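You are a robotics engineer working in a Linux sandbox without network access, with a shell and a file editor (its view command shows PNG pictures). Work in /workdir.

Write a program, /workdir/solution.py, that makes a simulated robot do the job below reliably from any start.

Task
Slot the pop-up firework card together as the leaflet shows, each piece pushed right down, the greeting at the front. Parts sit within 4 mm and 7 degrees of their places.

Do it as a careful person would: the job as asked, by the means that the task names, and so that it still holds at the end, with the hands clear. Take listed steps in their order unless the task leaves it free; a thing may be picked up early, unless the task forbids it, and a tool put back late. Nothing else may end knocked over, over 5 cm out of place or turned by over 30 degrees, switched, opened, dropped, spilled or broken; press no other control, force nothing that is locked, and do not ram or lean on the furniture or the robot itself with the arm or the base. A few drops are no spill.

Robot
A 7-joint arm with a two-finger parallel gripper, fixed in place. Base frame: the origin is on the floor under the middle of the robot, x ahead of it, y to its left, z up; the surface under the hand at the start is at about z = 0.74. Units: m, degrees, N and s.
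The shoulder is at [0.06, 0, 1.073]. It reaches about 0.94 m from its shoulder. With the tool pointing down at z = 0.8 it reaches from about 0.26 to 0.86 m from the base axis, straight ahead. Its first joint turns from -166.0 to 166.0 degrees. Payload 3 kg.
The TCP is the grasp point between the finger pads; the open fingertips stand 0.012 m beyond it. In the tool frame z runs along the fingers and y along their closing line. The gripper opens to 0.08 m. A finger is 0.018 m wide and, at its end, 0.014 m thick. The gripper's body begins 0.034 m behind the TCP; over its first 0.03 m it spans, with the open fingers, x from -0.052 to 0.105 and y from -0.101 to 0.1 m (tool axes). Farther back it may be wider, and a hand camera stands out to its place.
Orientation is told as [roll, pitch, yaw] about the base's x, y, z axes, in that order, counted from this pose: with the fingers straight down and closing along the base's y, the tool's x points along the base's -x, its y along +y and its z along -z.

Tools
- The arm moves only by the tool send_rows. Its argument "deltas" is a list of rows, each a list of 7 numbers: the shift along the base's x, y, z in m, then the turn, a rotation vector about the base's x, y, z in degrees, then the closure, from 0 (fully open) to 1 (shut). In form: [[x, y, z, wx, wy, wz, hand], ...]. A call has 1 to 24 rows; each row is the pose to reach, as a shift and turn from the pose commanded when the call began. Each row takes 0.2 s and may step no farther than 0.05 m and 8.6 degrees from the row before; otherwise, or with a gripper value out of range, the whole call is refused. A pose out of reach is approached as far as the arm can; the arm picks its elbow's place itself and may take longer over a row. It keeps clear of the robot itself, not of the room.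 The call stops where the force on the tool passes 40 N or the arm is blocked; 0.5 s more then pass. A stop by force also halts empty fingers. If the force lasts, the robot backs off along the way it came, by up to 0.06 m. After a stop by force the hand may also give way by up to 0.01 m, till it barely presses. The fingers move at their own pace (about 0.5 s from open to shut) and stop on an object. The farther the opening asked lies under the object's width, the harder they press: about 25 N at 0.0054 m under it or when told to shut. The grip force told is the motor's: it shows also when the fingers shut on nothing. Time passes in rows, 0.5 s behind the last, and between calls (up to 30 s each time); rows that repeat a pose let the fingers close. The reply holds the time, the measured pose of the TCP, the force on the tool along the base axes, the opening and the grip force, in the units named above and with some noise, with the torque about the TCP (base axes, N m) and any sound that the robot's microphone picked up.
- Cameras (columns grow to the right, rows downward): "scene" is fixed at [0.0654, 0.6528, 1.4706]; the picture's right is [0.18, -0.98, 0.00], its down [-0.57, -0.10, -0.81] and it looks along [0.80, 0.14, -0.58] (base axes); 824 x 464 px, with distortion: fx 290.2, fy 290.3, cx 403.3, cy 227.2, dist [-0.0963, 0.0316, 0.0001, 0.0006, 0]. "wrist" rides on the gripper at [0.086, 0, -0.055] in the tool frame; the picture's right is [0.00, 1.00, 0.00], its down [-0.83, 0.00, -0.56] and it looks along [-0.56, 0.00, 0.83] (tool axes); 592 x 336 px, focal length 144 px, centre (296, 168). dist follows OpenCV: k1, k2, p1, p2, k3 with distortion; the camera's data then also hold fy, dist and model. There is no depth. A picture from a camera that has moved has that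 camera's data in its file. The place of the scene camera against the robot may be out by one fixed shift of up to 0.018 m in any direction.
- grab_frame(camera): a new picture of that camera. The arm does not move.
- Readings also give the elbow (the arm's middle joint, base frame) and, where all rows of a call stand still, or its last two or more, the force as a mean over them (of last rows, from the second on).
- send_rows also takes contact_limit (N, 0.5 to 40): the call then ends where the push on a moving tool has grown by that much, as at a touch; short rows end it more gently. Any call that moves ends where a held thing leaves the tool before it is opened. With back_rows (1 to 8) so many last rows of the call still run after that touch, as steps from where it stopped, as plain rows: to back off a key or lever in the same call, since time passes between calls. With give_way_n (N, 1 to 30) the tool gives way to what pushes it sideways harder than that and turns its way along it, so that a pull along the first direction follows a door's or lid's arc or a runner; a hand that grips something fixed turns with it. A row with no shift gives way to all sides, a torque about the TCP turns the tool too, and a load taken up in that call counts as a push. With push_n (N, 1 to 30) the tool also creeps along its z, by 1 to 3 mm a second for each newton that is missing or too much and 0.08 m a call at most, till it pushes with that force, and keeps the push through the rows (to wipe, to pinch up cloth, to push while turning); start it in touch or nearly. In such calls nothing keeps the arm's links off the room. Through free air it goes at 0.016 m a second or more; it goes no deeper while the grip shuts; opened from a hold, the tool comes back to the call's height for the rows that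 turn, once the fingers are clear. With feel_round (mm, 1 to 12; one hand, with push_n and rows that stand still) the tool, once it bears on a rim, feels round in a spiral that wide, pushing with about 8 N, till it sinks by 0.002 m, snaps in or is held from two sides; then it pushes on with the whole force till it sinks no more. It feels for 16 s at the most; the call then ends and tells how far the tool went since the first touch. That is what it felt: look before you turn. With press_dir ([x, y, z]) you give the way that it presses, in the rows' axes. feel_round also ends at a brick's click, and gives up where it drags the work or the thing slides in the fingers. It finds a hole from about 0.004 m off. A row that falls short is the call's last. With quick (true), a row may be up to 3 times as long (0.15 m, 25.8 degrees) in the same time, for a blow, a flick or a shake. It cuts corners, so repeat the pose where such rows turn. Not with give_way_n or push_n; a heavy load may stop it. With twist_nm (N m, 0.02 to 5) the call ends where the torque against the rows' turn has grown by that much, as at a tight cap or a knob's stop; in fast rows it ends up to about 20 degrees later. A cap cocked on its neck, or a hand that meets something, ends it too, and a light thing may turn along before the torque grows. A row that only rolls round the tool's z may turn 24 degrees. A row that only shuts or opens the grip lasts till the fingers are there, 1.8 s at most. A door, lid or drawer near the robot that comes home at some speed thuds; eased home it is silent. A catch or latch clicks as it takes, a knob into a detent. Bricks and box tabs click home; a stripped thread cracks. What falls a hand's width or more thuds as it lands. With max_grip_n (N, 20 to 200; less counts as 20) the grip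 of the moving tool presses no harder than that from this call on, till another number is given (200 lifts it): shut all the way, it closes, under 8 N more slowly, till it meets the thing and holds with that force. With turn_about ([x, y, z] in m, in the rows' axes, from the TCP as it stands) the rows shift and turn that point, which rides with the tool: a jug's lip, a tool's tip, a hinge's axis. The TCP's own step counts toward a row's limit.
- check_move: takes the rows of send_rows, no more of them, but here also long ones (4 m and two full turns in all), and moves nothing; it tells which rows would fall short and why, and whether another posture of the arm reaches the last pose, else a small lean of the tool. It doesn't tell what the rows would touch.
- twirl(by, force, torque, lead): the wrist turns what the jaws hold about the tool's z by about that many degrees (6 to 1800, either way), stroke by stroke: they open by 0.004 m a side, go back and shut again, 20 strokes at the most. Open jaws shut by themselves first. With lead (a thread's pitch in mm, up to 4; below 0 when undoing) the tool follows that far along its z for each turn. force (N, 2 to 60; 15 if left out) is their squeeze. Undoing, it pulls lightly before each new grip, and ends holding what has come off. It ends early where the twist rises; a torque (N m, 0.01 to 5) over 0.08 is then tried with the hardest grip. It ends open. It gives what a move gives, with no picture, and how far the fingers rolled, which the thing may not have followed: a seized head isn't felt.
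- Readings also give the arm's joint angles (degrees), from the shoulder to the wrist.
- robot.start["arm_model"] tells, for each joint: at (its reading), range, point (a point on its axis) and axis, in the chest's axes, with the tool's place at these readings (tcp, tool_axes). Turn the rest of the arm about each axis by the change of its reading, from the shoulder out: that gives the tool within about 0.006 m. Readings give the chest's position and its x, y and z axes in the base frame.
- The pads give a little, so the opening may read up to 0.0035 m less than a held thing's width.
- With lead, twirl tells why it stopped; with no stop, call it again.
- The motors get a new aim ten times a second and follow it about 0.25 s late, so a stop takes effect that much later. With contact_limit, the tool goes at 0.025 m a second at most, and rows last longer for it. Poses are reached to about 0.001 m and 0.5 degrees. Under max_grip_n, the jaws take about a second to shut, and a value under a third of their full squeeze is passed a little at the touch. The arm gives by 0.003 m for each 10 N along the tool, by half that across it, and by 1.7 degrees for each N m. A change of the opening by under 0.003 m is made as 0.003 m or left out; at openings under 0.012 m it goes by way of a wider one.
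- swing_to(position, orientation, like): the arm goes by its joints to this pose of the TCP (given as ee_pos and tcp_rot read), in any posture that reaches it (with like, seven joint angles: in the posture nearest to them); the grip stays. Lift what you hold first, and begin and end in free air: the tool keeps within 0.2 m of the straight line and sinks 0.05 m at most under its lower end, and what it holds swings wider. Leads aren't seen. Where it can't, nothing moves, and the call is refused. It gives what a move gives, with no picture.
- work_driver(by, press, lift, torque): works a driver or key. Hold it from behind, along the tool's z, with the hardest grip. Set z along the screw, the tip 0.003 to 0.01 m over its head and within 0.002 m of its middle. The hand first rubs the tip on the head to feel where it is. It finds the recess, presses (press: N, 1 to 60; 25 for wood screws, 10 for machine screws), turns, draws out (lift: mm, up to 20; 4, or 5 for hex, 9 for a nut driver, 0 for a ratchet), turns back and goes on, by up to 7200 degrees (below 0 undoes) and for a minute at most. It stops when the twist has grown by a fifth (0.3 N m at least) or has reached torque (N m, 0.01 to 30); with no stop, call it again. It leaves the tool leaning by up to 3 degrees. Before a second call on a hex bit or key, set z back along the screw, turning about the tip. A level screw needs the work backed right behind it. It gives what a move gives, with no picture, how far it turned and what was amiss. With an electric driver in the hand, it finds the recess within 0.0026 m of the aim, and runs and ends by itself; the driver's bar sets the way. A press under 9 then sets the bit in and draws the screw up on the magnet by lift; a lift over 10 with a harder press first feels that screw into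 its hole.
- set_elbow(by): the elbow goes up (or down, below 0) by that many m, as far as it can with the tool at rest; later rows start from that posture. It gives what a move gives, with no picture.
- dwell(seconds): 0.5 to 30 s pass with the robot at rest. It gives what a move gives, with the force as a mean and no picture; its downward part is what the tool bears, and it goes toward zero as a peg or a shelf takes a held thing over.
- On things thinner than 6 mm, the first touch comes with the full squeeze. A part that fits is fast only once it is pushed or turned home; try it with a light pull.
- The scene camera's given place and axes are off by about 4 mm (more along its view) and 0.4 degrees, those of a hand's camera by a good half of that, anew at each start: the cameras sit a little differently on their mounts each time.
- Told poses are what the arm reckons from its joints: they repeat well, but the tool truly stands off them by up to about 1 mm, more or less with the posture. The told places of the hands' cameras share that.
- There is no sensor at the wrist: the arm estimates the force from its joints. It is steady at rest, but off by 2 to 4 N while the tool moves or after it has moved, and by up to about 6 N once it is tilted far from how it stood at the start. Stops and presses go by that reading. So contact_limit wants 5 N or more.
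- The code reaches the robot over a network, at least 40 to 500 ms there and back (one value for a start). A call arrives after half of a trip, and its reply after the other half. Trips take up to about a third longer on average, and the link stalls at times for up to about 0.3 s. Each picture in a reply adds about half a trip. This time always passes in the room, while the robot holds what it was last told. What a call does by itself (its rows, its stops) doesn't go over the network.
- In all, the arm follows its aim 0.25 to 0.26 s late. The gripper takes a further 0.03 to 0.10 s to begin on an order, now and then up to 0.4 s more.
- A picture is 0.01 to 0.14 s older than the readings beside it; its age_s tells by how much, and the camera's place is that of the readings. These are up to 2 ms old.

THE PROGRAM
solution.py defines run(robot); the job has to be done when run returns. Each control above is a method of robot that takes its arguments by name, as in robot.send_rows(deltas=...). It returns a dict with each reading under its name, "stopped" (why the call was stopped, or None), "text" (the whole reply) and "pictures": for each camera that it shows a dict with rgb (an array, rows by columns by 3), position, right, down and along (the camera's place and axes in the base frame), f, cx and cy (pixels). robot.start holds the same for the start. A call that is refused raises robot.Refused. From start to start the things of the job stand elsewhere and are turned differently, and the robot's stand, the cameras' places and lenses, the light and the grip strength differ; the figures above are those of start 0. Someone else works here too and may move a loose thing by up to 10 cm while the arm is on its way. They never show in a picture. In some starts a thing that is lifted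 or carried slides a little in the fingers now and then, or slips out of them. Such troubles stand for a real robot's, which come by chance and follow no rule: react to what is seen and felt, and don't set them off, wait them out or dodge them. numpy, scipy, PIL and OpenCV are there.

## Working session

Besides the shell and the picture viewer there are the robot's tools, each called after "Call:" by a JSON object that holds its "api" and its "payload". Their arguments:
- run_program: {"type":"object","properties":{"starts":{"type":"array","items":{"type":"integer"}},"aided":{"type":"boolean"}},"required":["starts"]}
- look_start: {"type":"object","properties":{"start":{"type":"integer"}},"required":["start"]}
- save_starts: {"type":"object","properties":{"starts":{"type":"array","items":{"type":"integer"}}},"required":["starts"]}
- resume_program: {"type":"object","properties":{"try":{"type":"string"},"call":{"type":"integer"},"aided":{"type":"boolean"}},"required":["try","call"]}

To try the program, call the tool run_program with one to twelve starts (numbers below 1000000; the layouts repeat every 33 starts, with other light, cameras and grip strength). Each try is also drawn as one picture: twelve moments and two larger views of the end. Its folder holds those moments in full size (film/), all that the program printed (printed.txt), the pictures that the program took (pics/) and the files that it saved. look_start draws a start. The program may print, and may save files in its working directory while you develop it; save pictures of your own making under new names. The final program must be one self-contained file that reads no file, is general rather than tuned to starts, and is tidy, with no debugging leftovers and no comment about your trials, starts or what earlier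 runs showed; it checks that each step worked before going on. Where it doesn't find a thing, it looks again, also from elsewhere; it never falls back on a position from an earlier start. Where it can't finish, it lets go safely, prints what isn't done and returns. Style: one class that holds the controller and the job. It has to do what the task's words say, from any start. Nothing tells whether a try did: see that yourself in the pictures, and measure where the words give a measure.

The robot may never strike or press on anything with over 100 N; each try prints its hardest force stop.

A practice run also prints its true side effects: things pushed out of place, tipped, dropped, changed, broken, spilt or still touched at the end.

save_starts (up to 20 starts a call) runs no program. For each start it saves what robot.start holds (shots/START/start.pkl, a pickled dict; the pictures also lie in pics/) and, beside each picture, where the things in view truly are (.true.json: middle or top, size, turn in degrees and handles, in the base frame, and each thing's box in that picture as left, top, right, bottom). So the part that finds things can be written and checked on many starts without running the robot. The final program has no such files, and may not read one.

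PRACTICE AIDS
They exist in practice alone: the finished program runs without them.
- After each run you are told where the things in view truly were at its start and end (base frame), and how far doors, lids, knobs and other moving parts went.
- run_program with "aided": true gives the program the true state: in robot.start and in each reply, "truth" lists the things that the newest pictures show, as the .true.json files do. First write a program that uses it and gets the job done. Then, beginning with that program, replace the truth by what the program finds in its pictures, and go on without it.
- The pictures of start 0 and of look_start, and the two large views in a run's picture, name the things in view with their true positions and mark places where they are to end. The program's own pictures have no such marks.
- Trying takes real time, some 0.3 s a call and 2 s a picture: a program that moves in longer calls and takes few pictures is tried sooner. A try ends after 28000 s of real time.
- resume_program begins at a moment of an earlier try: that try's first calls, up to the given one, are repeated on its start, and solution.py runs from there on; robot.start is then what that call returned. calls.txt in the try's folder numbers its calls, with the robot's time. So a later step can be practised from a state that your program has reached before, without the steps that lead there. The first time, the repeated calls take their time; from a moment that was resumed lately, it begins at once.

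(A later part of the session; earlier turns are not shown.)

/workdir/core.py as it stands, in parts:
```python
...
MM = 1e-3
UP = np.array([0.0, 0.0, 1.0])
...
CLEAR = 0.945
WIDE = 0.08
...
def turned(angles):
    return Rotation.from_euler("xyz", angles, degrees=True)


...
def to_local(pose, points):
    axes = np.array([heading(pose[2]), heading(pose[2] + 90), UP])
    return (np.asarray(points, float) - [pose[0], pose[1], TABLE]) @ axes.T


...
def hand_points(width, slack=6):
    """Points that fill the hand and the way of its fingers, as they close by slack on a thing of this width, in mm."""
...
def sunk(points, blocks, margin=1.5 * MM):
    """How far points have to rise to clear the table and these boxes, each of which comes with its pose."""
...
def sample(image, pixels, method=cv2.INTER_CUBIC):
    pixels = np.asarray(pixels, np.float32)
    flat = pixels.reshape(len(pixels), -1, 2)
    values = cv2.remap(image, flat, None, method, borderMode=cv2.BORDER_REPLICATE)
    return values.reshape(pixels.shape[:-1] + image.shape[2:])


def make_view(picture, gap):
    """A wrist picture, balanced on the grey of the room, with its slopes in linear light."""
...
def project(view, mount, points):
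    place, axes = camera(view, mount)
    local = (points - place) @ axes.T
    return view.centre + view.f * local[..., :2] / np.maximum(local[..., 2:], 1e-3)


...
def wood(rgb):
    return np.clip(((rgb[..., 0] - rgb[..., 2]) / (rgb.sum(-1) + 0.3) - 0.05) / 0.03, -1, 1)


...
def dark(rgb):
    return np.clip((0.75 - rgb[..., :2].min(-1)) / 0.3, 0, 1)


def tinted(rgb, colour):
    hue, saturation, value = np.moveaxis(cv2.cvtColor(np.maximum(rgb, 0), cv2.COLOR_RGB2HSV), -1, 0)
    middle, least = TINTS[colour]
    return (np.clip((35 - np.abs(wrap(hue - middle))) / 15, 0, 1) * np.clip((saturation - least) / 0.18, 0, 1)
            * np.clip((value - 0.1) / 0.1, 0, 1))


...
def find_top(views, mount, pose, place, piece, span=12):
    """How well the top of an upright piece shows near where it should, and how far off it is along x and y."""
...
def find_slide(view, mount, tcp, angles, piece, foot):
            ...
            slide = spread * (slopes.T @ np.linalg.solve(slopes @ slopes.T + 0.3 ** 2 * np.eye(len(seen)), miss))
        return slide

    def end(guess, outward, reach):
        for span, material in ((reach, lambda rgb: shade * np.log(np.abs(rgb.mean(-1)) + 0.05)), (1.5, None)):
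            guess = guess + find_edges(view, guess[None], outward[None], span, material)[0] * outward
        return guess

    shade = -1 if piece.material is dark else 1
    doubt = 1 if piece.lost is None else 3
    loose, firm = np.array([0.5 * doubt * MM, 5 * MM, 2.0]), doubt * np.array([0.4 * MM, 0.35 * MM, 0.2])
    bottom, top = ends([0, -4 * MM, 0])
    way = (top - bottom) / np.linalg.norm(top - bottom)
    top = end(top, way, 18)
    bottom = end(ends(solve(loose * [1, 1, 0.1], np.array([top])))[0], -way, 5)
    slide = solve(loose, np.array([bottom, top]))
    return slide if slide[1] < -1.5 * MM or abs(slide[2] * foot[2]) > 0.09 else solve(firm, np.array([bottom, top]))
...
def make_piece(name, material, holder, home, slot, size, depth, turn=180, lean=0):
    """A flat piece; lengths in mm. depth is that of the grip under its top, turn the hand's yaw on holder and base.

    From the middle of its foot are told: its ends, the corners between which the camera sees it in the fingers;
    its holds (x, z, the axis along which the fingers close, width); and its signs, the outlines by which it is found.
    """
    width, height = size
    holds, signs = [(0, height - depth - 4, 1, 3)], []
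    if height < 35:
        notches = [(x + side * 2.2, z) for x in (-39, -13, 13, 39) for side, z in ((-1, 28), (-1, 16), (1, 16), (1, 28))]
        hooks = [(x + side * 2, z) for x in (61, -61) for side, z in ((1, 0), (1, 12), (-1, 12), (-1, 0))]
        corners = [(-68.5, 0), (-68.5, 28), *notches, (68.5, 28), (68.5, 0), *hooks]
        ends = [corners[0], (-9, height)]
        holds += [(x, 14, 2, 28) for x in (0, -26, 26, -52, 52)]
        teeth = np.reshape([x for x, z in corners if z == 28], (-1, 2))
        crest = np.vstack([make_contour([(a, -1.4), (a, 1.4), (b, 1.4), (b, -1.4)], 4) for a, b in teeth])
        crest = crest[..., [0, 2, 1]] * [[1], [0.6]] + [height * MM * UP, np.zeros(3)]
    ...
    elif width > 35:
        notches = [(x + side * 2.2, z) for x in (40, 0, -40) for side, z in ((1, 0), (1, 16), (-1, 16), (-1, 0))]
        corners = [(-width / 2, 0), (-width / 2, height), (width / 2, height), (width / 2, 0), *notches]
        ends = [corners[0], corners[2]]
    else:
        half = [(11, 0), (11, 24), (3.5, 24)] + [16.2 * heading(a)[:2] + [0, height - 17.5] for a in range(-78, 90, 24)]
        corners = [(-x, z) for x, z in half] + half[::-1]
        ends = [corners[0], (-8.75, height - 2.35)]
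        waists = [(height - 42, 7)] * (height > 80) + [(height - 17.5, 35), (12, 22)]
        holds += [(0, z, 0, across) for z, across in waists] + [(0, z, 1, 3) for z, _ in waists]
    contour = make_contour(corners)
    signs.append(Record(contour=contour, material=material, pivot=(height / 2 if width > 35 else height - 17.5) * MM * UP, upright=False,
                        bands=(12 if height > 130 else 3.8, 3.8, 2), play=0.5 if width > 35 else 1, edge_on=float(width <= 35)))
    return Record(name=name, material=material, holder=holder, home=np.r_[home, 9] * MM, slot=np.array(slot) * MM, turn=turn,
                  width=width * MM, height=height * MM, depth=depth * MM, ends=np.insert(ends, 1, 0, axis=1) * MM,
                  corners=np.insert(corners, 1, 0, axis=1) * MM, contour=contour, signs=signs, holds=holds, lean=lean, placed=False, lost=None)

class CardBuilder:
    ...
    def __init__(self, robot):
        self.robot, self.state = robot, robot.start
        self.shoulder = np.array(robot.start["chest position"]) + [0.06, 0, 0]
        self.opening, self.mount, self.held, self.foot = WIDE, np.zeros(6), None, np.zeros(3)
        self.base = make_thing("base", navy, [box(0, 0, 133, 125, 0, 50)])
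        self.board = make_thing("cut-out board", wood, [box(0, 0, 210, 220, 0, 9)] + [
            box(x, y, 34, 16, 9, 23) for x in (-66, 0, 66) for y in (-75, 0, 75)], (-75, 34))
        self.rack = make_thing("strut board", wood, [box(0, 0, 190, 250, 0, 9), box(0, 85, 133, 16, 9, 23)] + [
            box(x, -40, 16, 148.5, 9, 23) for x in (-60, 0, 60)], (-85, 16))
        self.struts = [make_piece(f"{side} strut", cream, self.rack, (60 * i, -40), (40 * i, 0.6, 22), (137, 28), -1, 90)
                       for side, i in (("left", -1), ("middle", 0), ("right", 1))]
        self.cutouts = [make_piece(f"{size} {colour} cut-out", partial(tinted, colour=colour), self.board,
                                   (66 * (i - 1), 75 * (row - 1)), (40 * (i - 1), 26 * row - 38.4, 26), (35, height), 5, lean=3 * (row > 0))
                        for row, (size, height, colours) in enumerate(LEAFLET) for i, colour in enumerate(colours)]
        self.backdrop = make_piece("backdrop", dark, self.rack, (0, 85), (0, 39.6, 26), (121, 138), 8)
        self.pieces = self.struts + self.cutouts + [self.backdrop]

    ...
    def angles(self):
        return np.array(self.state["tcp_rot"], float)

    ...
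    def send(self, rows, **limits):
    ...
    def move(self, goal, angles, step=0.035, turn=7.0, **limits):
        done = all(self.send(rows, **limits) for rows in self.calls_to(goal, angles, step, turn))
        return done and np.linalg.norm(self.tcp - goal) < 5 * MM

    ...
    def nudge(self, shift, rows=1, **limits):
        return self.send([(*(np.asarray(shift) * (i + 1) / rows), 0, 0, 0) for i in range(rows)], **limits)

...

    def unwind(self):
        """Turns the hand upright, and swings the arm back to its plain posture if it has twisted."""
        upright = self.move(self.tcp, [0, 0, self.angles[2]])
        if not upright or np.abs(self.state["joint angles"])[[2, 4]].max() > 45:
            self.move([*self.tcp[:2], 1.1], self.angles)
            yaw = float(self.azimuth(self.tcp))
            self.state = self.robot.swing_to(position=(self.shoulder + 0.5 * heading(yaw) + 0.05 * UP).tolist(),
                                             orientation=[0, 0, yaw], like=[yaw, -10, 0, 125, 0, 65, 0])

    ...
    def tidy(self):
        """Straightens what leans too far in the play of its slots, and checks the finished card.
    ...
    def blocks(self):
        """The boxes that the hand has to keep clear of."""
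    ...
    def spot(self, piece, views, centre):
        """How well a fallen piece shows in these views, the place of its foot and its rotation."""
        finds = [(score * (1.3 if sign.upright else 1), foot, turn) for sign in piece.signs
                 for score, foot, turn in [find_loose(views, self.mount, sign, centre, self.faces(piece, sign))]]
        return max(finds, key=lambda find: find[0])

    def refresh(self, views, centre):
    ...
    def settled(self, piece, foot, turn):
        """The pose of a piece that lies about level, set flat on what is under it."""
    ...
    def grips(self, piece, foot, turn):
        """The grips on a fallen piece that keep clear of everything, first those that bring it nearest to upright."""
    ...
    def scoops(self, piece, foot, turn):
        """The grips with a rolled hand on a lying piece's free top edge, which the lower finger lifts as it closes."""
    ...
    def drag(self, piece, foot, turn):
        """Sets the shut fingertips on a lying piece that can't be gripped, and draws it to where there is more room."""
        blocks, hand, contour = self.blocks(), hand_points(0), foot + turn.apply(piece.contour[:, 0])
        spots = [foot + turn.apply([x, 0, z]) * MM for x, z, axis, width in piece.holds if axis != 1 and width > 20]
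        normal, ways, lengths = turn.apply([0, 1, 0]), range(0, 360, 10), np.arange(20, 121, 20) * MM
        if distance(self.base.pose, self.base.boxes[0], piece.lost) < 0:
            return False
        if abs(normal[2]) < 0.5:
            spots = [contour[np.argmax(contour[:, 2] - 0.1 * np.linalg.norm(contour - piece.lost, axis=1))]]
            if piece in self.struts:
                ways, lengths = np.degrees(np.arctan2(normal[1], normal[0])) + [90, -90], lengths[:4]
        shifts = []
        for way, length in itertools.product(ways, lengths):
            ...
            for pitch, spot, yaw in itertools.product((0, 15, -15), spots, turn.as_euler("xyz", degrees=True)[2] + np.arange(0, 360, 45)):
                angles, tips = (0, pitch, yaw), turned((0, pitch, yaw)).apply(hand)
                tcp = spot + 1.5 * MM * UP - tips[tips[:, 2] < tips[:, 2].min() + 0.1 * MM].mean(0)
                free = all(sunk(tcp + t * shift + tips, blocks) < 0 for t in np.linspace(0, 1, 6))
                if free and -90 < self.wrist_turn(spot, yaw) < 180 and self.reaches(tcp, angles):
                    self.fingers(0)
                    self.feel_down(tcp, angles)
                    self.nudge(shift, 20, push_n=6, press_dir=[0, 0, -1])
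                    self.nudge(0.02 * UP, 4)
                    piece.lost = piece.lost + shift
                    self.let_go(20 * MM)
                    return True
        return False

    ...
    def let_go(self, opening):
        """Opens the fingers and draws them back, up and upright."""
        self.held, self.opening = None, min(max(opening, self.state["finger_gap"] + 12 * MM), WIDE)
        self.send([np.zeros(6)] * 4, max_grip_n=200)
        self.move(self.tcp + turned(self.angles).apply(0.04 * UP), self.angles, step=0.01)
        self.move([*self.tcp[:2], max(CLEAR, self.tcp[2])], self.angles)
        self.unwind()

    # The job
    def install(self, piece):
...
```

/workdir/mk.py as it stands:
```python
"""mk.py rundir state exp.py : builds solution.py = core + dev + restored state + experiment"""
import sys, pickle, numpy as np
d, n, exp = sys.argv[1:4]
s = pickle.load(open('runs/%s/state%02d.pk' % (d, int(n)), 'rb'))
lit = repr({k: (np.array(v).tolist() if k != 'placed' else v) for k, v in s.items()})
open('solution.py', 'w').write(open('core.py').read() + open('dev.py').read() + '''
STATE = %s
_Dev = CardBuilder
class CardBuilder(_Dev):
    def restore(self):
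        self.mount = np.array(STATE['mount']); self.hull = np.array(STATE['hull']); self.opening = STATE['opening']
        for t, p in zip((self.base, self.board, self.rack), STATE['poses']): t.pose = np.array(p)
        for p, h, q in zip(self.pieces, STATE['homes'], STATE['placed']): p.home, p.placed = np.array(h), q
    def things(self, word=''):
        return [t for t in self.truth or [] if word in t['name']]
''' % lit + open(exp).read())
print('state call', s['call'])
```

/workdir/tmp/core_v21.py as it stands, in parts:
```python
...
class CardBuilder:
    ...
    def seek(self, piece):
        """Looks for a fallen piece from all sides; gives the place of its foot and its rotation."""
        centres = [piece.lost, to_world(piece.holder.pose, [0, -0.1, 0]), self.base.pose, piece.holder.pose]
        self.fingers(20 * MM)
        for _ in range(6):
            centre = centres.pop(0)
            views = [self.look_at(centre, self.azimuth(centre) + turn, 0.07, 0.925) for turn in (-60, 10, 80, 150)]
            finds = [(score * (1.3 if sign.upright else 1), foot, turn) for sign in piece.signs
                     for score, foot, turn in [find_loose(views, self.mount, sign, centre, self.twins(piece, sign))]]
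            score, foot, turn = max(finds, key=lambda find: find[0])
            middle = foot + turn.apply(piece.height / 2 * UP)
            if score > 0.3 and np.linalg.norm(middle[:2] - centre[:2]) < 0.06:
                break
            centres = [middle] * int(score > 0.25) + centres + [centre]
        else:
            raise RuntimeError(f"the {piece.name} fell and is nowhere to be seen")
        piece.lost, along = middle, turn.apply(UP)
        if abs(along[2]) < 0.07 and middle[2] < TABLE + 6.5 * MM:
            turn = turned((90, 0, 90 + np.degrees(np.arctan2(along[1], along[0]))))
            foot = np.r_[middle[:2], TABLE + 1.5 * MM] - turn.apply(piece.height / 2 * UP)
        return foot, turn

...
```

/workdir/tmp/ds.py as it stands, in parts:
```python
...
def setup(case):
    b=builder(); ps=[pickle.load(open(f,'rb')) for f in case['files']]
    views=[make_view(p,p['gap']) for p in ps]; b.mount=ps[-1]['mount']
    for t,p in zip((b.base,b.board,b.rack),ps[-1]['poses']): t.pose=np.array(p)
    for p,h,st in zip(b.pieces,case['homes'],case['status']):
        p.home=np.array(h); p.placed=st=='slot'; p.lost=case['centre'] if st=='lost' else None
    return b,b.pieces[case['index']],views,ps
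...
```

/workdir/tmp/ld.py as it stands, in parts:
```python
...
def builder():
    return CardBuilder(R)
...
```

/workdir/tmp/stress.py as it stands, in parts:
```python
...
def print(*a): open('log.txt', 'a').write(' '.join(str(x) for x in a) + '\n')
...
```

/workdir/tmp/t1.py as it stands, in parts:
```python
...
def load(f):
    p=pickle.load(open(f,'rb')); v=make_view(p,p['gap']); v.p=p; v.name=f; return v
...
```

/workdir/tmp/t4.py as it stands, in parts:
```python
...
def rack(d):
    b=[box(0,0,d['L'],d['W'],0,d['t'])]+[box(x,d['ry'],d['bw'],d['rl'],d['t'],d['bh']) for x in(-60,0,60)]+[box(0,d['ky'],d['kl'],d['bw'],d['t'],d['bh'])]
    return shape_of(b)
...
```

View /workdir/tmp/m.png

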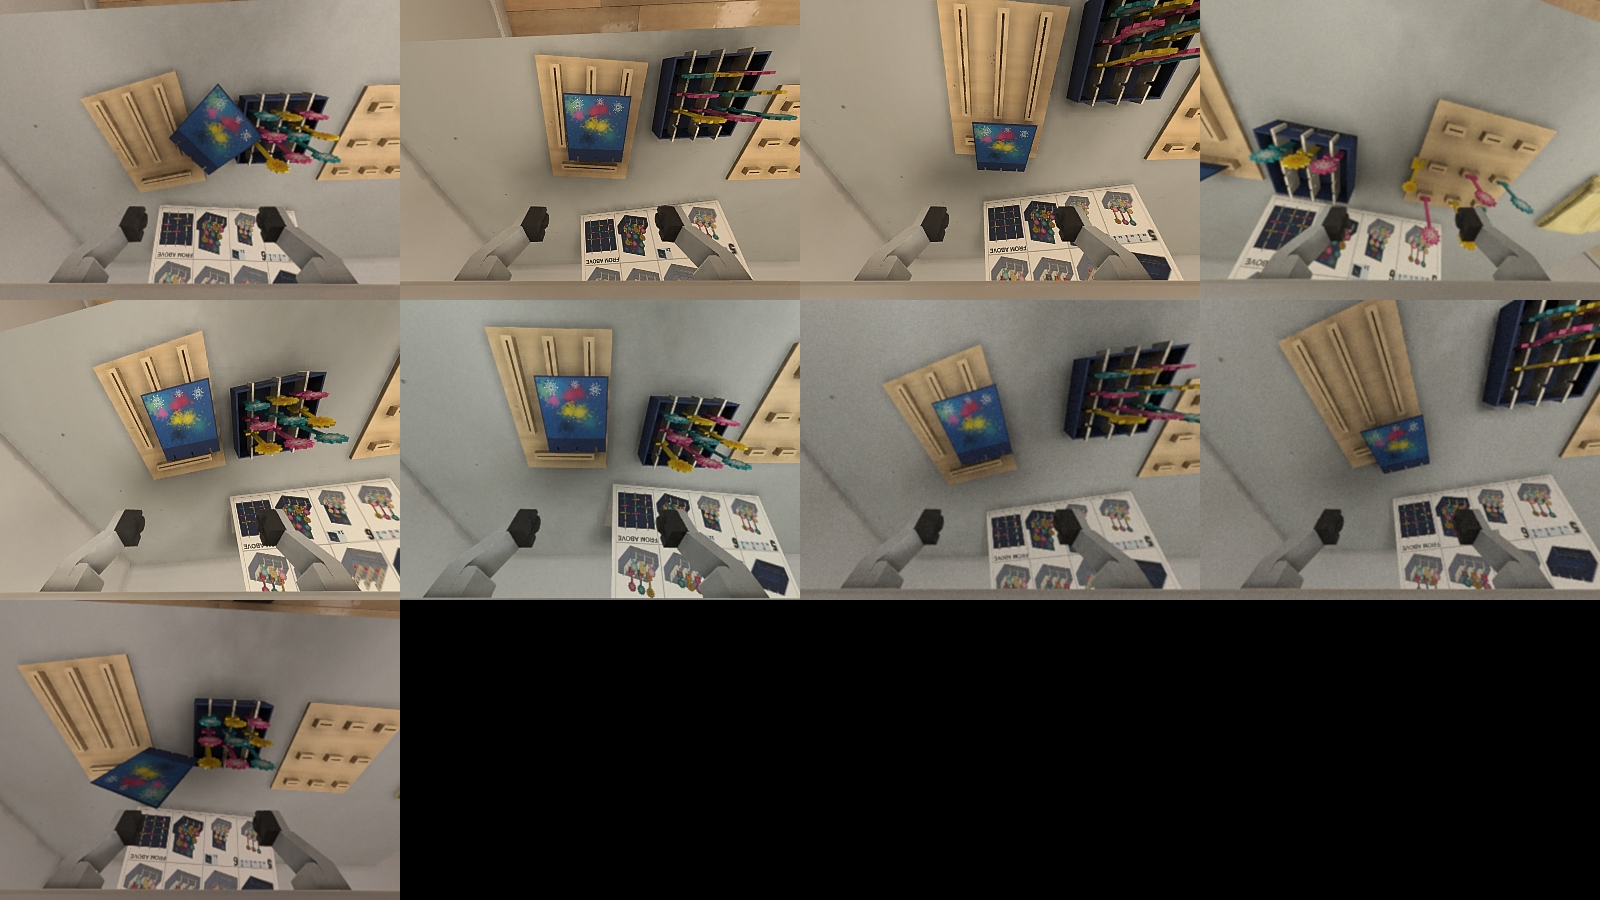

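```bash
cd /workdir; python3 - <<'E'
s=open('core.py').read()
def rep(a,b,n=1):
    global s
    assert s.count(a)==n,(a,s.count(a))
    s=s.replace(a,b)
rep('''        return max(finds, key=lambda find: find[0])
''','''        score, foot, turn = max(finds, key=lambda find: find[0])
        if piece is self.backdrop:
            bands = foot + turn.apply([(x, 0, z) for z in (12, 126) for x in range(-50, 51, 5)]).reshape(2, -1, 3) * MM
            plain, printed = np.median([sample(view.rgb[..., 1], project(view, self.mount, bands)) for view in views], 0).mean(1)
            if plain > printed:
                foot, turn = foot + turn.apply(piece.height * UP), turn * turned((0, 180, 0))
        return score, foot, turn
''')
rep('''def tinted(rgb''','''def night(rgb):
    return dark(rgb) * np.clip(-wood(rgb), 0, 1) * np.clip((rgb[..., 2] - rgb[..., 0]) / (0.12 * np.abs(rgb.sum(-1)) + 0.01), 0, 1)


def tinted(rgb''')
rep('''    holds, signs = [(0, height - depth - 4, 1, 3)], []
''','''    holds, signs = [(0, height - depth - 4, 1, 3)], []
''')
rep('make_piece("backdrop", dark,','make_piece("backdrop", night,')
rep("piece.material is dark","piece.material is night")
rep("waists = [(height - 42, 7)] * (height > 80) + [(height - 17.5, 35), (12, 22)]","stem = [(z, 7) for z in np.arange(height - 42, 34, -13)]\n        waists = stem[:1] + [(height - 17.5, 35), (12, 22)] + stem[1:]")
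rep("self.blocks(), hand_points(0), foot","self.blocks(), hand_points(0, 1), foot")
rep("        spots = [foot + turn.apply([x, 0, z]) * MM for x, z, axis, width in piece.holds if axis != 1 and width > 20]\n",
"        spots = [foot + turn.apply([x + aside, 0, z]) * MM for aside in (0, 8, -8)\n                 for x, z, axis, width in piece.holds if axis != 1 and width > 20]\n")
open('core.py','w').write(s)
E
cd tmp; time T=0.45 python3 ev.py "c['index']==12"
```

```text
040_start26 v110 backdrop              [ 1 37 95] tilt   2 far  30 | score 0.22 err   9.4 tilt   4 roll 2
047_start24 v008 backdrop              [237  22  32] tilt  84 far 120 | score 0.47 err   5.8 tilt  78 roll 1
052_start24 v008 backdrop              [280 107  32] tilt  63 far 107 | score 0.49 err  14.5 tilt  74 [279 105  18   0]
056_start33 v090 backdrop              [ 29  38 112] tilt  17 far  28 | score 0.44 err   2.4 tilt  17 roll 9
056_start34 v191 backdrop              [10 39 94] tilt  10 far   9 | score 0.43 err   0.5 tilt   9 roll 9
056_start39 v161 backdrop              [ 9 39 94] tilt  10 far  20 | score 0.40 err   0.2 tilt   9 roll 9
good 35 of 38 near; score pct [0.4  0.46 0.53] err [1.59 0.72] time 6.5
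real	2m27.926s
user	4m36.156s
sys	0m15.374s
```

```bash
cd /workdir/tmp; cat > d2.py <<'E'
from ds import *
import copy
for d in sorted(glob.glob('/workdir/runs/045*')+glob.glob('/workdir/runs/054*')+glob.glob('/workdir/runs/060*')):
    fs=sorted(glob.glob(d+'/v*.pkl'))[-3:]; ps=[pickle.load(open(f,'rb')) for f in fs]
    if not all(p['tag']=='inspect' for p in ps): continue
    b=builder(); views=[make_view(p,p['gap']) for p in ps]; o=[]
    for m in (dark,night):
        b.backdrop.material=m; s,off=find_top(views,ps[-1]['mount'],np.array(ps[-1]['poses'][0]),b.backdrop.slot,b.backdrop); o+=[round(s,2),(off[:2]*1e3).round(1)]
    print(d[-11:],*o,[((to_local(ps[-1]['poses'][0],t['centre'])*1e3).round(),t['tilt']) for t in ps[-1]['truth'] if 'backd' in t['name']])
cases=pickle.load(open('cases.pk','rb'))
class Stop(Exception): pass
for c in cases:
    if any(k in c['name'] for k in ('47 v068','48 v132','49 v108','45 v094','058_start42 v023','058_start46 v017','058_start46 v088')):
        b,piece,views,ps=setup(c); score,foot,turn=b.spot(piece,views,c['centre']); foot,turn=b.settled(piece,foot,turn)
        piece.lost=foot+turn.apply(piece.height/2*UP)
        b.hull=pickle.load(open(glob.glob(os.path.dirname(c['files'][0])+'/state*.pk')[0],'rb'))['hull']
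        def reaches(t,a): print('   try',(to_local(b.base.pose,t)*1e3).round(),np.round(a)); raise Stop
        b.reaches=reaches
        g=sorted(b.grips(piece,foot,turn)+b.scoops(piece,foot,turn),key=lambda g:-g.merit)
        print(c['name'],round(score,2),len(g),[(round(x.opening*1e3-12),x.angles[:2].round()) for x in g[:2]])
        try: print((b.shove if piece is b.backdrop else b.drag)(piece,foot,turn))
        except Stop: pass
E
python3 d2.py
```

```text
045_start19 0.67 [ 0.5 -0.3] 0.84 [ 0.2 -0. ] [(array([ 1., 39., 95.]), 0)]
045_start23 0.75 [ 0.3 -0.2] 0.9 [ 0.5 -0.6] [(array([ 1., 39., 95.]), 0)]
045_start25 0.79 [ 0.6 -0.1] 0.9 [0.3 0. ] [(array([ 1., 40., 95.]), 0)]
045_start27 0.66 [-0.8  0.5] 0.84 [ 0.5 -0.5] [(array([-1., 39., 95.]), 0)]
045_start28 0.7 [-0.1  0.3] 0.88 [-0.1  0. ] [(array([ 0., 40., 95.]), 0)]
045_start29 0.67 [-0.2  0.5] 0.83 [-0.1  0.8] [(array([ 1., 39., 95.]), 0)]
045_start30 0.6 [-2.1 -0. ] 0.8 [-1.3 -0. ] [(array([-0., 40., 95.]), 0)]
045_start31 0.61 [-1.3  0.4] 0.83 [-0.7  0.4] [(array([-0., 40., 95.]), 0)]
045_start32 0.67 [0.5 0.1] 0.86 [ 0.8 -0.4] [(array([-1., 39., 95.]), 0)]
054_start20 0.67 [0.1 0.6] 0.85 [0.5 0.3] [(array([-1., 40., 95.]), 0)]
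054_start26 0.6 [ 0.1 -0.1] 0.79 [ 0.1 -0.5] [(array([ 1., 38., 95.]), 0)]
060_start47 0.54 [ -0.4 -10.5] 0.7 [ -0.5 -10.9] [(array([-0., 34., 95.]), 5)]
060_start48 0.08 [ 2.4 -0.5] 0.05 [-0.5 -0.1] [(array([152.,  38.,  24.]), 90)]
060_start49 0.11 [-2.2 -4. ] 0.04 [1.8 4.4] [(array([220.,  15.,  24.]), 90)]
060_start50 0.86 [ 0.8 -0.3] 0.92 [ 0.9 -0.4] [(array([ 1., 40., 95.]), 0)]
060_start51 0.64 [-1.5  0.8] 0.8 [-0.3 -0.3] [(array([-0., 40., 95.]), 0)]
060_start52 0.68 [ 0.3 -0.4] 0.85 [ 0.5 -0.2] [(array([ 0., 39., 95.]), 0)]
058_start42 v023 left strut 0.37 0 []
   try [82. -2. 42.] [  0.   0. 142.]
058_start45 v094 backdrop 0.5 0 []
False
058_start46 v017 left strut 0.36 0 []
   try [87. -2. 42.] [ 0.  0. 91.]
058_start46 v088 tall teal 0.64 0 []
   try [-134.   62.   17.] [ 0. 15. 47.]
060_start47 v068 medium yellow 0.61 0 []
   try [-185.  -34.   24.] [  0.   0. 449.]
060_start48 v132 backdrop 0.55 0 []
False
060_start49 v108 backdrop 0.58 0 []
False
```

```bash
cd /workdir/tmp; cat > d3.py <<'E'
from ds import *
cases=pickle.load(open('cases.pk','rb'))
for c in cases:
    if any(k in c['name'] for k in ('48 v132','49 v108')):
        b,piece,views,ps=setup(c); score,foot,turn=b.spot(piece,views,c['centre']); foot,turn=b.settled(piece,foot,turn)
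        piece.lost=foot+turn.apply(piece.height/2*UP); self=b
        blocks, contour = self.blocks(), foot + turn.apply(piece.contour[:, 0])
        across, _, up = turn.as_matrix().T
        middle = piece.lost + np.linspace(-0.5, 0.5, 25)[:, None] * piece.width * across
        borne = [length for length in np.arange(0, 0.16, 2 * MM) if sunk(middle - length * up, blocks) > -4 * MM]
        shift = -(max(borne, default=0) + 8 * MM) * up
        print(to_local(b.rack.pose,foot),up,np.linalg.norm(shift),sunk(contour + shift, blocks))
        for x, opening, turn_by in itertools.product(np.array([0, 6, -6, 12, -12]) * MM, (46, 34, 60, 22), (0, 180)):
            angles = (0, 0, np.degrees(np.arctan2(up[1], up[0])) + turn_by)
            tcp, hand = foot + (piece.height + 16 * MM) * up + x * across + 6 * MM * UP, turned(angles).apply(hand_points(opening, 0))
            print('%.0f'%(1e3*max(sunk(tcp + t * (shift - 7 * MM * up) + hand, blocks) for t in np.linspace(0, 1, 9))),end=' ')
        print()
E
python3 d3.py
```

```text
[-0.027  0.071  0.024] [-0.67  -0.743  0.   ] 0.1 -0.0014999999999999666
5 5 5 5 5 5 5 5 5 5 5 5 5 5 5 5 79 79 79 79 79 79 79 79 5 5 5 5 5 5 5 5 79 79 79 79 79 79 79 79 
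[-0.03   0.072  0.024] [-0.716 -0.698  0.   ] 0.09800000000000002 -0.0014999999999999666
5 5 5 5 5 5 5 5 5 5 5 5 5 5 5 5 5 5 5 5 5 5 5 5 5 5 5 5 5 5 5 5 5 5 5 5 5 5 5 5 
```

```bash
cd /workdir; python3 - <<'E'
s=open('core.py').read()
def rep(a,b,n=1):
    global s
    assert s.count(a)==n,(a,s.count(a))
    s=s.replace(a,b)
rep("for x, opening, turn_by in itertools.product(np.array([0, 6, -6, 12, -12]) * MM, (46, 34, 60, 22), (0, 180)):","for x, opening, turn_by in itertools.product(sorted(np.arange(-14, 15, 2) * MM, key=abs), (46, 60, 72, 6), (0, 180)):")
open('core.py','w').write(s)
E
cat > tmp/e18.py <<'E'
    def build(self):
        self.restore()
        p = self.backdrop; p.lost = self.tcp; self.install(p); print('FINAL placed', p.placed); self.tidy()
E
grep -n "slide strut" runs/060_start48/log.txt | tail -2; python3 mk.py 060_start48 12 tmp/e18.py
```

```text
150: slide strut board [  0.79    0.163 318.6  ] -> [  0.76    0.119 318.6  ] [ 0.    -0.085  0.025] 90
184: slide strut board [  0.759   0.117 319.3  ] -> [  0.791   0.164 318.567] [ 0.    -0.085  0.025] 90
state call 789
```

```bash
cd /workdir; sed -i 's/self.restore()$/self.restore(); self.rack.pose = np.array([0.759, 0.117, 319.0])/' tmp/e18.py; python3 mk.py 060_start48 12 tmp/e18.py
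```

```text
state call 789
```

Call:
{"api": "resume_program", "payload": {"try": "060_start48", "call": 815, "aided": true}}

```text
start 48: the program ran to its end; ended at 1584 s after 143 calls; force stops 0; side effects: pu struts is still touched; picture: runs/061_start48/film.png
truly, at the start (base frame, m): pop-up card base middle [0.577, 0.272, 0.765], turned 80.0 degrees; slotted card strut middle [0.719, 0.174, 0.763], turned 48.0 degrees; slotted card strut middle [0.764, 0.134, 0.763], turned 48.0 degrees; slotted card strut middle [0.809, 0.094, 0.763], turned 48.0 degrees; short firework cut-out middle [0.381, 0.456, 0.781], turned -47.0 degrees; short firework cut-out middle [0.426, 0.408, 0.781], turned -47.0 degrees; short firework cut-out middle [0.336, 0.504, 0.781], turned -47.0 degrees; medium firework cut-out middle [0.481, 0.46, 0.794], turned -47.0 degrees; medium firework cut-out middle [0.39, 0.556, 0.794], turned -47.0 degrees; medium firework cut-out middle [0.436, 0.508, 0.794], turned -47.0 degrees; tall firework cut-out middle [0.446, 0.609, 0.807], turned -47.0 degrees; tall firework cut-out middle [0.537, 0.513, 0.807], turned -47.0 degrees; tall firework cut-out middle [0.491, 0.561, 0.807], turned -47.0 degrees; night sky backdrop middle [0.846, 0.225, 0.818], turned -42.0 degrees
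truly, at the end (base frame, m): pop-up card base middle [0.634, 0.263, 0.765], turned -44.0 degrees; slotted card strut middle [0.606, 0.291, 0.776], turned 46.0 degrees; slotted card strut middle [0.634, 0.264, 0.776], turned 46.0 degrees; slotted card strut middle [0.663, 0.236, 0.776], turned 46.0 degrees; short firework cut-out middle [0.579, 0.263, 0.798], turned -44.0 degrees; short firework cut-out middle [0.607, 0.236, 0.798], turned -44.0 degrees; short firework cut-out middle [0.636, 0.208, 0.798], turned -44.0 degrees; medium firework cut-out middle [0.598, 0.284, 0.811], turned -44.0 degrees; medium firework cut-out middle [0.623, 0.253, 0.811], turned 136.0 degrees; medium firework cut-out middle [0.653, 0.224, 0.811], turned -44.0 degrees; tall firework cut-out middle [0.612, 0.298, 0.824], turned 136.0 degrees; tall firework cut-out middle [0.641, 0.27, 0.824], turned -44.0 degrees; tall firework cut-out middle [0.67, 0.242, 0.824], turned 136.0 degrees; night sky backdrop middle [0.886, 0.143, 0.741], turned -103.0 degrees; strut board middle [0.496, 0.24, 1.103], turned -57.0 degrees; cut-out board middle [0.434, 0.507, 0.751], turned -46.0 degrees
FINAL placed False
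FINAL -40,1/0 -1,1/0 39,0/0 | +0,+1/0 -1,+1/0 -1,+0/0 -1,+3/5 -1,-2/5 +0,-2/5 -0,-3/5 +0,-3/5 +0,-4/5  []
Not finished: the base is no longer to be seen.
Not in the card: backdrop
```

```bash
cd /workdir; python3 tmp/ss.py 061
```

```text
== 061_start48
  ? > v11[162 -18 24] r0 t90 > shove True [2 100 0] > seek v47 NOT FOUND [array([265., 87., 1])]
  Not finished: the base is no longer to be seen.
  Not in the card: backdrop
  FINAL -40,1/0 -1,1/0 39,0/0 | +0,+1/0 -1,+1/0 -1,+0/0 -1,+3/5 -1,-2/5 +0,-2/5 -0,-3/5 +0,-3/5 +0,-4/5 []
```

```bash
cd /workdir; python3 - <<'E'
s=open('core.py').read()
def rep(a,b,n=1):
    global s
    assert s.count(a)==n,(a,s.count(a))
    s=s.replace(a,b)
rep('''                    piece.lost = piece.lost + shift
                self.let_go(20 * MM)
''','''                    piece.lost = piece.lost + shift
                self.back_off()
''')
rep('''                    self.nudge(0.02 * UP, 4)
                    piece.lost = piece.lost + shift
                    self.let_go(20 * MM)
''','''                    piece.lost = piece.lost + shift
                    self.back_off()
''')
rep('''        """Opens the fingers and draws them back, up and upright."""
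        self.held, self.opening = None, min(max(opening, self.state["finger_gap"] + 12 * MM), WIDE)
        self.send([np.zeros(6)] * 4, max_grip_n=200)
        self.move(self.tcp + turned(self.angles).apply(0.04 * UP), self.angles, step=0.01)
        self.move([*self.tcp[:2], max(CLEAR, self.tcp[2])], self.angles)
        self.unwind()
''','''        self.held, self.opening = None, min(max(opening, self.state["finger_gap"] + 12 * MM), WIDE)
        self.send([np.zeros(6)] * 4, max_grip_n=200)
        self.back_off()
''')
rep('''    def unwind(self):
        """Turns the hand upright, and swings the arm back to its plain posture if it has twisted."""
''','''    def back_off(self):
        """Draws the hand back, up and upright, and swings the arm to its plain posture if it has twisted."""
        self.move(self.tcp + turned(self.angles).apply(0.04 * UP), self.angles, step=0.01)
        self.move([*self.tcp[:2], max(CLEAR, self.tcp[2])], self.angles)
''')
open('core.py','w').write(s)
E
python3 mk.py 060_start48 12 tmp/e18.py
```

```text
state call 789
```

Call:
{"api": "resume_program", "payload": {"try": "060_start48", "call": 815, "aided": true}}

```text
start 48: the program ran to its end; ended at 1662 s after 281 calls; force stops 0; side effects: none; picture: runs/062_start48/film.png
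truly, at the start (base frame, m): pop-up card base middle [0.577, 0.272, 0.765], turned 80.0 degrees; slotted card strut middle [0.719, 0.174, 0.763], turned 48.0 degrees; slotted card strut middle [0.764, 0.134, 0.763], turned 48.0 degrees; slotted card strut middle [0.809, 0.094, 0.763], turned 48.0 degrees; short firework cut-out middle [0.381, 0.456, 0.781], turned -47.0 degrees; short firework cut-out middle [0.426, 0.408, 0.781], turned -47.0 degrees; short firework cut-out middle [0.336, 0.504, 0.781], turned -47.0 degrees; medium firework cut-out middle [0.481, 0.46, 0.794], turned -47.0 degrees; medium firework cut-out middle [0.39, 0.556, 0.794], turned -47.0 degrees; medium firework cut-out middle [0.436, 0.508, 0.794], turned -47.0 degrees; tall firework cut-out middle [0.446, 0.609, 0.807], turned -47.0 degrees; tall firework cut-out middle [0.537, 0.513, 0.807], turned -47.0 degrees; tall firework cut-out middle [0.491, 0.561, 0.807], turned -47.0 degrees; night sky backdrop middle [0.846, 0.225, 0.818], turned -42.0 degrees
truly, at the end (base frame, m): pop-up card base middle [0.634, 0.264, 0.765], turned -44.0 degrees; slotted card strut middle [0.605, 0.291, 0.776], turned 46.0 degrees; slotted card strut middle [0.634, 0.264, 0.776], turned 46.0 degrees; slotted card strut middle [0.663, 0.236, 0.776], turned 46.0 degrees; short firework cut-out middle [0.576, 0.264, 0.798], turned -44.0 degrees; short firework cut-out middle [0.607, 0.235, 0.798], turned -44.0 degrees; short firework cut-out middle [0.636, 0.207, 0.798], turned -44.0 degrees; medium firework cut-out middle [0.594, 0.28, 0.811], turned -44.0 degrees; medium firework cut-out middle [0.625, 0.254, 0.811], turned 136.0 degrees; medium firework cut-out middle [0.652, 0.225, 0.811],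 turned -44.0 degrees; tall firework cut-out middle [0.611, 0.298, 0.824], turned 136.0 degrees; tall firework cut-out middle [0.64, 0.27, 0.824], turned -44.0 degrees; tall firework cut-out middle [0.669, 0.242, 0.824], turned 136.0 degrees; night sky backdrop middle [0.661, 0.292, 0.835], turned -44.0 degrees
FINAL placed True
FINAL -40,0/0 0,1/0 40,0/0 | -2,-0/5 +0,-0/0 +0,-0/0 -0,-2/5 +0,+0/0 -0,-2/5 -0,-4/5 +0,-4/5 +0,-4/5 bd +0,+0/0 [l3 l5 l6 l7 l7 l9 l9]
```

```bash
cd /workdir; python3 tmp/ss.py 062
```

```text
== 062_start48
  ? > v11[162 -18 24] r0 t90 > shove True [2 100 0] > [159 83 22] r0 t72 > scoop w68 -40,0R ok > X > X > X
  FINAL -40,0/0 0,1/0 40,0/0 | -2,-0/5 +0,-0/0 +0,-0/0 -0,-2/5 +0,+0/0 -0,-2/5 -0,-4/5 +0,-4/5 +0,-4/5 bd +0,+0/0 [l3 l5 l6 l7 l7 l9 l9]
```

```bash
cd /workdir/tmp; cat > d4.py <<'E'
from ds import *
for d in sorted(glob.glob('/workdir/runs/045*')+glob.glob('/workdir/runs/054*')+glob.glob('/workdir/runs/06[02]*')):
    fs=sorted(glob.glob(d+'/v*.pkl'))[-3:]; ps=[pickle.load(open(f,'rb')) for f in fs]
    if not all(p['tag']=='inspect' for p in ps): continue
    T=ps[-1]['truth']; B=[t for t in T if t['name'].endswith('base')][0]; pose=[*B['centre'][:2],B['yaw']]
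    L=lambda w:np.array(sorted([(to_local(pose,t['centre'])*1e3).tolist() for t in T if w in t['name']]))
    s=L('strut'); t=L('tall'); sh=L('short')
    if len(t)!=3: continue
    print(d[-11:],'strut y',s[:,1].round(1),'tall dy',(t[:,1]-13).round(1),'dx',(t[:,0]-[-40,0,40]).round(1))
print(B)
E
python3 d4.py
```

```text
045_start19 strut y [ 0.   0.   0.  55.9] tall dy [-3.1 -3.8 -3.8] dx [0.4 0.7 0.3]
045_start23 strut y [ 0.   0.   0.7 -0.2] tall dy [-3.8 -3.1 -3.1] dx [-1.2 -1.6 -1.3]
045_start25 strut y [-0.   0.7  0.7 67.2] tall dy [-3.1 -3.8 -3.1] dx [ 0.4  0.7 -0.4]
045_start27 strut y [  0.7   0.   -0.  -10.9] tall dy [-3.8 -3.1 -3.1] dx [ 0.2 -0.2  0.1]
045_start28 strut y [-0.7 -0.7 -0.   8.2] tall dy [-3.8 -3.8 -3.8] dx [-0.7 -1.   1.4]
045_start29 strut y [ 0.1  0.  -0.1 71.6] tall dy [-3.9 -4.  -3.1] dx [ 0.4 -0.5 -0.4]
045_start30 strut y [ 0.7  0.   0.  31.7] tall dy [-3.9 -3.1 -3.8] dx [0.8 0.5 0.1]
045_start31 strut y [-0.   0.   0.7 17.8] tall dy [-3.8 -3.8 -3.8] dx [-0.  -0.4 -0.8]
045_start32 strut y [ -0.    0.    0.8 -60.2] tall dy [-3.8 -3.1 -3.1] dx [-0.6  0.5  0.9]
054_start20 strut y [ 0.   0.   0.7 -5.5] tall dy [-3.1 -3.1 -3.8] dx [ 0.  -0.3  0. ]
054_start26 strut y [ 0.7  0.   0.  34.8] tall dy [-3.8 -3.8 -3.8] dx [-0.  -0.4 -0.8]
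060_start47 strut y [  0.7   0.7   0.7 -12. ] tall dy [-3.1 -3.1 -3.1] dx [ 0.4  0.  -0.4]
060_start48 strut y [ 0.7  0.7  0.7 37.9] tall dy [-3.1 -3.1 -3.1] dx [-0.1  0.2  0.5]
060_start49 strut y [ 0.   0.  -0.8 12.4] tall dy [-3.1 -3.8 -0.3] dx [-0.9  0.2 -0.3]
060_start50 strut y [ 0.6  0.6  0.  41.5] tall dy [ 0.4 -3.8 -3.8] dx [0.3 0.4 1. ]
060_start51 strut y [  0.    0.    0.7 -24.3] tall dy [-3.8 -3.1 -3.8] dx [-0.7 -0.3  0. ]
060_start52 strut y [ 0.7  0.7  0.7 57.3] tall dy [-3.1 -2.4 -3.1] dx [ 0.4 -0.7 -0.4]
062_start48 strut y [ -0.7   0.    0.  -18.2] tall dy [-4.5 -4.5 -4.5] dx [-0.2  0.1  0.5]
{'name': 'pop-up card base', 'centre': [0.634, 0.264, 0.765], 'size': [0.133, 0.125, 0.05], 'yaw': -44.0, 'tilt': 0, 'foot_top_z': [0.74, 0.79]}
```

```bash
cd /workdir; cp core.py tmp/core_v26.py; python3 -m pyflakes core.py 2>&1 | head; awk 'length>120 {print NR": "$0}' core.py | wc -l;  awk 'length>120 {print NR": "$0}' core.py
```

```text
python3.13: No module named pyflakes
57
107:     return min(distance([*tcp[:2], yaw], part, tops) for part in (box(0, 0, 104, 202, 0, 0), box(-81, 0, 58, 110, 0, 0)))
188:     return dark(rgb) * np.clip(-wood(rgb), 0, 1) * np.clip((rgb[..., 2] - rgb[..., 0]) / (0.12 * np.abs(rgb.sum(-1)) + 0.01), 0, 1)
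211:     keep = in_sight(view, pixels) & ~blocked(lifted, eye, thing.boxes) & (length > 0.1) & ((faces == 1) | (creases & (faces == 2)))
297:         scores.append(cv2.filter2D(plan, -1, np.float32(inside / inside.sum() + rim / rim.sum() - 2 * ring / ring.sum()) / 4))
341:     """Two pictures: where a material shows that the known faces don't account for, and how far off it would still be seen.
355:     free = in_sight(view, np.dstack(np.mgrid[:len(depth), :len(depth[0])][::-1])) & (cv2.dilate(alike, np.ones((rim, rim))) == 0)
374:                 inner, outer = (project(view, mount, points + band * MM * way) for way in (-outward, outward if sign.upright else rim))
377:                 total, weight = total + np.mean(seen * (sample(mask, inner) - sample(mask, outer)), 1), weight + seen.mean(1)
395:     for count, rounds, spread, bands in ((300, 16, 5, sign.bands[:1]), (40, 40, 2.5, sign.bands[1:2]), (10, 100, 1, sign.bands[1:])):
401:             steps[-count:] = random.normal(size=(count, 1)) * [26, 0, 0, 0, 0, 0] if sign.upright else [0, 0, 0, 0, 180 / play[1], 0]
475:         notches = [(x + side * 2.2, z) for x in (-39, -13, 13, 39) for side, z in ((-1, 28), (-1, 16), (1, 16), (1, 28))]
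498:     signs.append(Record(contour=contour, material=material, pivot=(height / 2 if width > 35 else height - 17.5) * MM * UP, upright=False,
499:                         bands=(12 if height > 130 else 3.8, 3.8, 2), play=0.5 if width > 35 else 1, edge_on=float(width <= 35)))
500:     return Record(name=name, material=material, holder=holder, home=np.r_[home, 9] * MM, slot=np.array(slot) * MM, turn=turn,
502:                   corners=np.insert(corners, 1, 0, axis=1) * MM, contour=contour, signs=signs, holds=holds, lean=lean, placed=False, lost=None)
517:         self.struts = [make_piece(f"{side} strut", cream, self.rack, (60 * i, -40), (40 * i, 0.6, 22), (137, 28), -1, 90)
520:                                    (66 * (i - 1), 75 * (row - 1)), (40 * (i - 1), 26 * row - 38.4, 26), (35, height), 5, lean=3 * (row > 0))
571:         return [(start + t * (goal - start), turned(first + t * (angles - first))) for t in np.linspace(0, 1, count + 1)]
586:         return self.stretch(goal, angles) < STRETCH and "would fall short" not in self.robot.check_move(deltas=rows.tolist())["text"]
594:             raise RuntimeError(f"the hand did not get to {np.round(goal, 3)}: {self.state['stopped'] or 'out of reach'}")
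716:         """How much brighter than its ends the middle of the base's front (-1) or back (1) wall is, through its print."""
738:                     match = [[find_top(views, self.mount, pose, pocket, piece, 4.5)[0] for pocket in pockets] for piece in row]
764:             points.append(to_world(pose, place + piece.height * UP + np.linspace(-0.5, 0.5, 7)[:, None] * piece.width * heading(piece.turn)))
781:         card = np.vstack([self.tops([p for p in self.cutouts if p.placed]), outline(self.base, self.base.pose) + 50 * MM * UP])
784:             shift = -(beyond / np.cos(np.radians(way)) + extra) * heading(self.azimuth(to_world(now, pieces[-1].home)) + way)
826:         if self.move(to_world(start, spot), (0, 0, start[2] + turn), step=5 * MM, contact_limit=8) and self.pinch(width):
829:             path = [(start, lift)] + [(start + change * (i + 1) / count, lift) for i in range(count)] + [(start + change, 0)]
859:                 spot = (61 if wall % 180 else 65) * MM * heading(wall) + 20 * MM * heading(wall + 90) * (wall % 180 > 0) + 44 * MM * UP
913:         level = 14 * MM + max(p[2] + sunk(p + r.apply(load), blocks, 6 * MM) for p, r in self.path_to(goal, angles, 8 * MM, 5))
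933:         """Carries the held piece in over the base's side wall, a cut-out behind those of its row, to a point over the card."""
990:         """Feels its way down until the hand lags so far behind its aim, and gives that lag, or 0 where nothing is met."""
1007:         return [(piece, *find_top(views, self.mount, self.base.pose, piece.slot, piece)) for piece in self.pieces[3:] if piece.placed]
1010:         """Sets the shut fingertips on top of a piece in the card, and leads that top by friction to where it should rest.
1017:         top = to_world(self.base.pose, piece.slot + piece.height * UP + start + np.array([-5 * np.sign(off[0]), -3, 0]) * MM)
1065:         walls = faces_of(self.base.pose, self.base.boxes[0])[:4] + faces_of(self.base.pose, self.base.boxes[0] * [1, 1, 0])[4:]
1067:         faces += [(face, False) for thing in (self.board, self.rack) for corners in thing.boxes for face in faces_of(thing.pose, corners)]
1073:                 faces.append((to_world(pose, place + lean.apply(other.corners)), same and (other in self.struts) == (piece in self.struts)))
1083:             plain, printed = np.median([sample(view.rgb[..., 1], project(view, self.mount, bands)) for view in views], 0).mean(1)
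1131:             if abs(slope - roll) > (12 if axis == 2 else 32) or abs(slope) < most - 8 or not -95 < self.wrist_turn(spot, yaw) < 185:
1154:                 found.append(Record(merit=merit, tcp=tcp, angles=axes.as_euler("xyz", degrees=True), opening=(width + 12) * MM,
1168:         for x, roll, side, bite in itertools.product(offsets, np.arange(25, 56, 2.5), (1, -1), np.array([14, 11, 8]) * MM):
1171:             tcp = foot + x * across + piece.height * up + (opening / 2 - 4 * MM) * along(180 - roll) + (12 * MM - bite) * out
1176:                 found.append(Record(merit=merit, tcp=tcp, angles=angles, opening=opening, axis=1, base=base, up=out, ready=True))
1181:         joint, head = (to_local(self.base.pose, foot + turn.apply(z)) - z for z in (JOINT, (piece.height - 0.7 * HEAD) * UP))
1182:         square = abs(turn.apply([0, 1, 0]) @ heading(self.base.pose[2] + piece.turn + 90)) > 0.98 and turn.apply(UP)[2] > 0.98
1212:                 self.move(self.tcp + 0.03 * (turned(self.angles).apply(UP) if grip.ready else UP), self.angles, step=5 * MM)
1239:         """Goes to a point where the hand or what it holds should touch down, and gives the lag with which it presses."""
1261:                     sunk(contour + t * shift, blocks) < max(sunk(contour, blocks), 0) + 3 * MM for t in np.linspace(0, 1, 8)[1:]):
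1262:                 rooms = [min(distance(pose, corners, spot + shift) - 70 * MM * (corners[1, 2] > 45 * MM) for pose, corners in blocks)
1266:             for pitch, spot, yaw in itertools.product((0, 15, -15), spots, turn.as_euler("xyz", degrees=True)[2] + np.arange(0, 360, 45)):
1280:         """Pushes a sheet that lies flat on something toward its foot, with two fingertips, until its top edge tips up."""
1288:         for x, opening, turn_by in itertools.product(sorted(np.arange(-14, 15, 2) * MM, key=abs), (46, 60, 72, 6), (0, 180)):
1290:             tcp, hand = foot + (piece.height + 16 * MM) * up + x * across + 6 * MM * UP, turned(angles).apply(hand_points(opening, 0))
1318:             point = to_world(self.board.pose, LAY) - contour[np.argmax(piece.contour[:, 0, 2])] + heading(self.board.pose[2] - 90) * HEAD
1353:         """Installs the pieces up to the end of one step of the leaflet, and checks by sight that they have stayed in."""
1368:         self.hull = ConvexHull(np.vstack([outline(t, t.pose) for t in (self.base, self.board, self.rack)])[:, :2]).equations
1380:         for step in (lambda: self.held and self.set_down(self.held, self.foot, 0, True), lambda: self.let_go(min(self.state['finger_gap'] + 12 * MM, WIDE))):
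```

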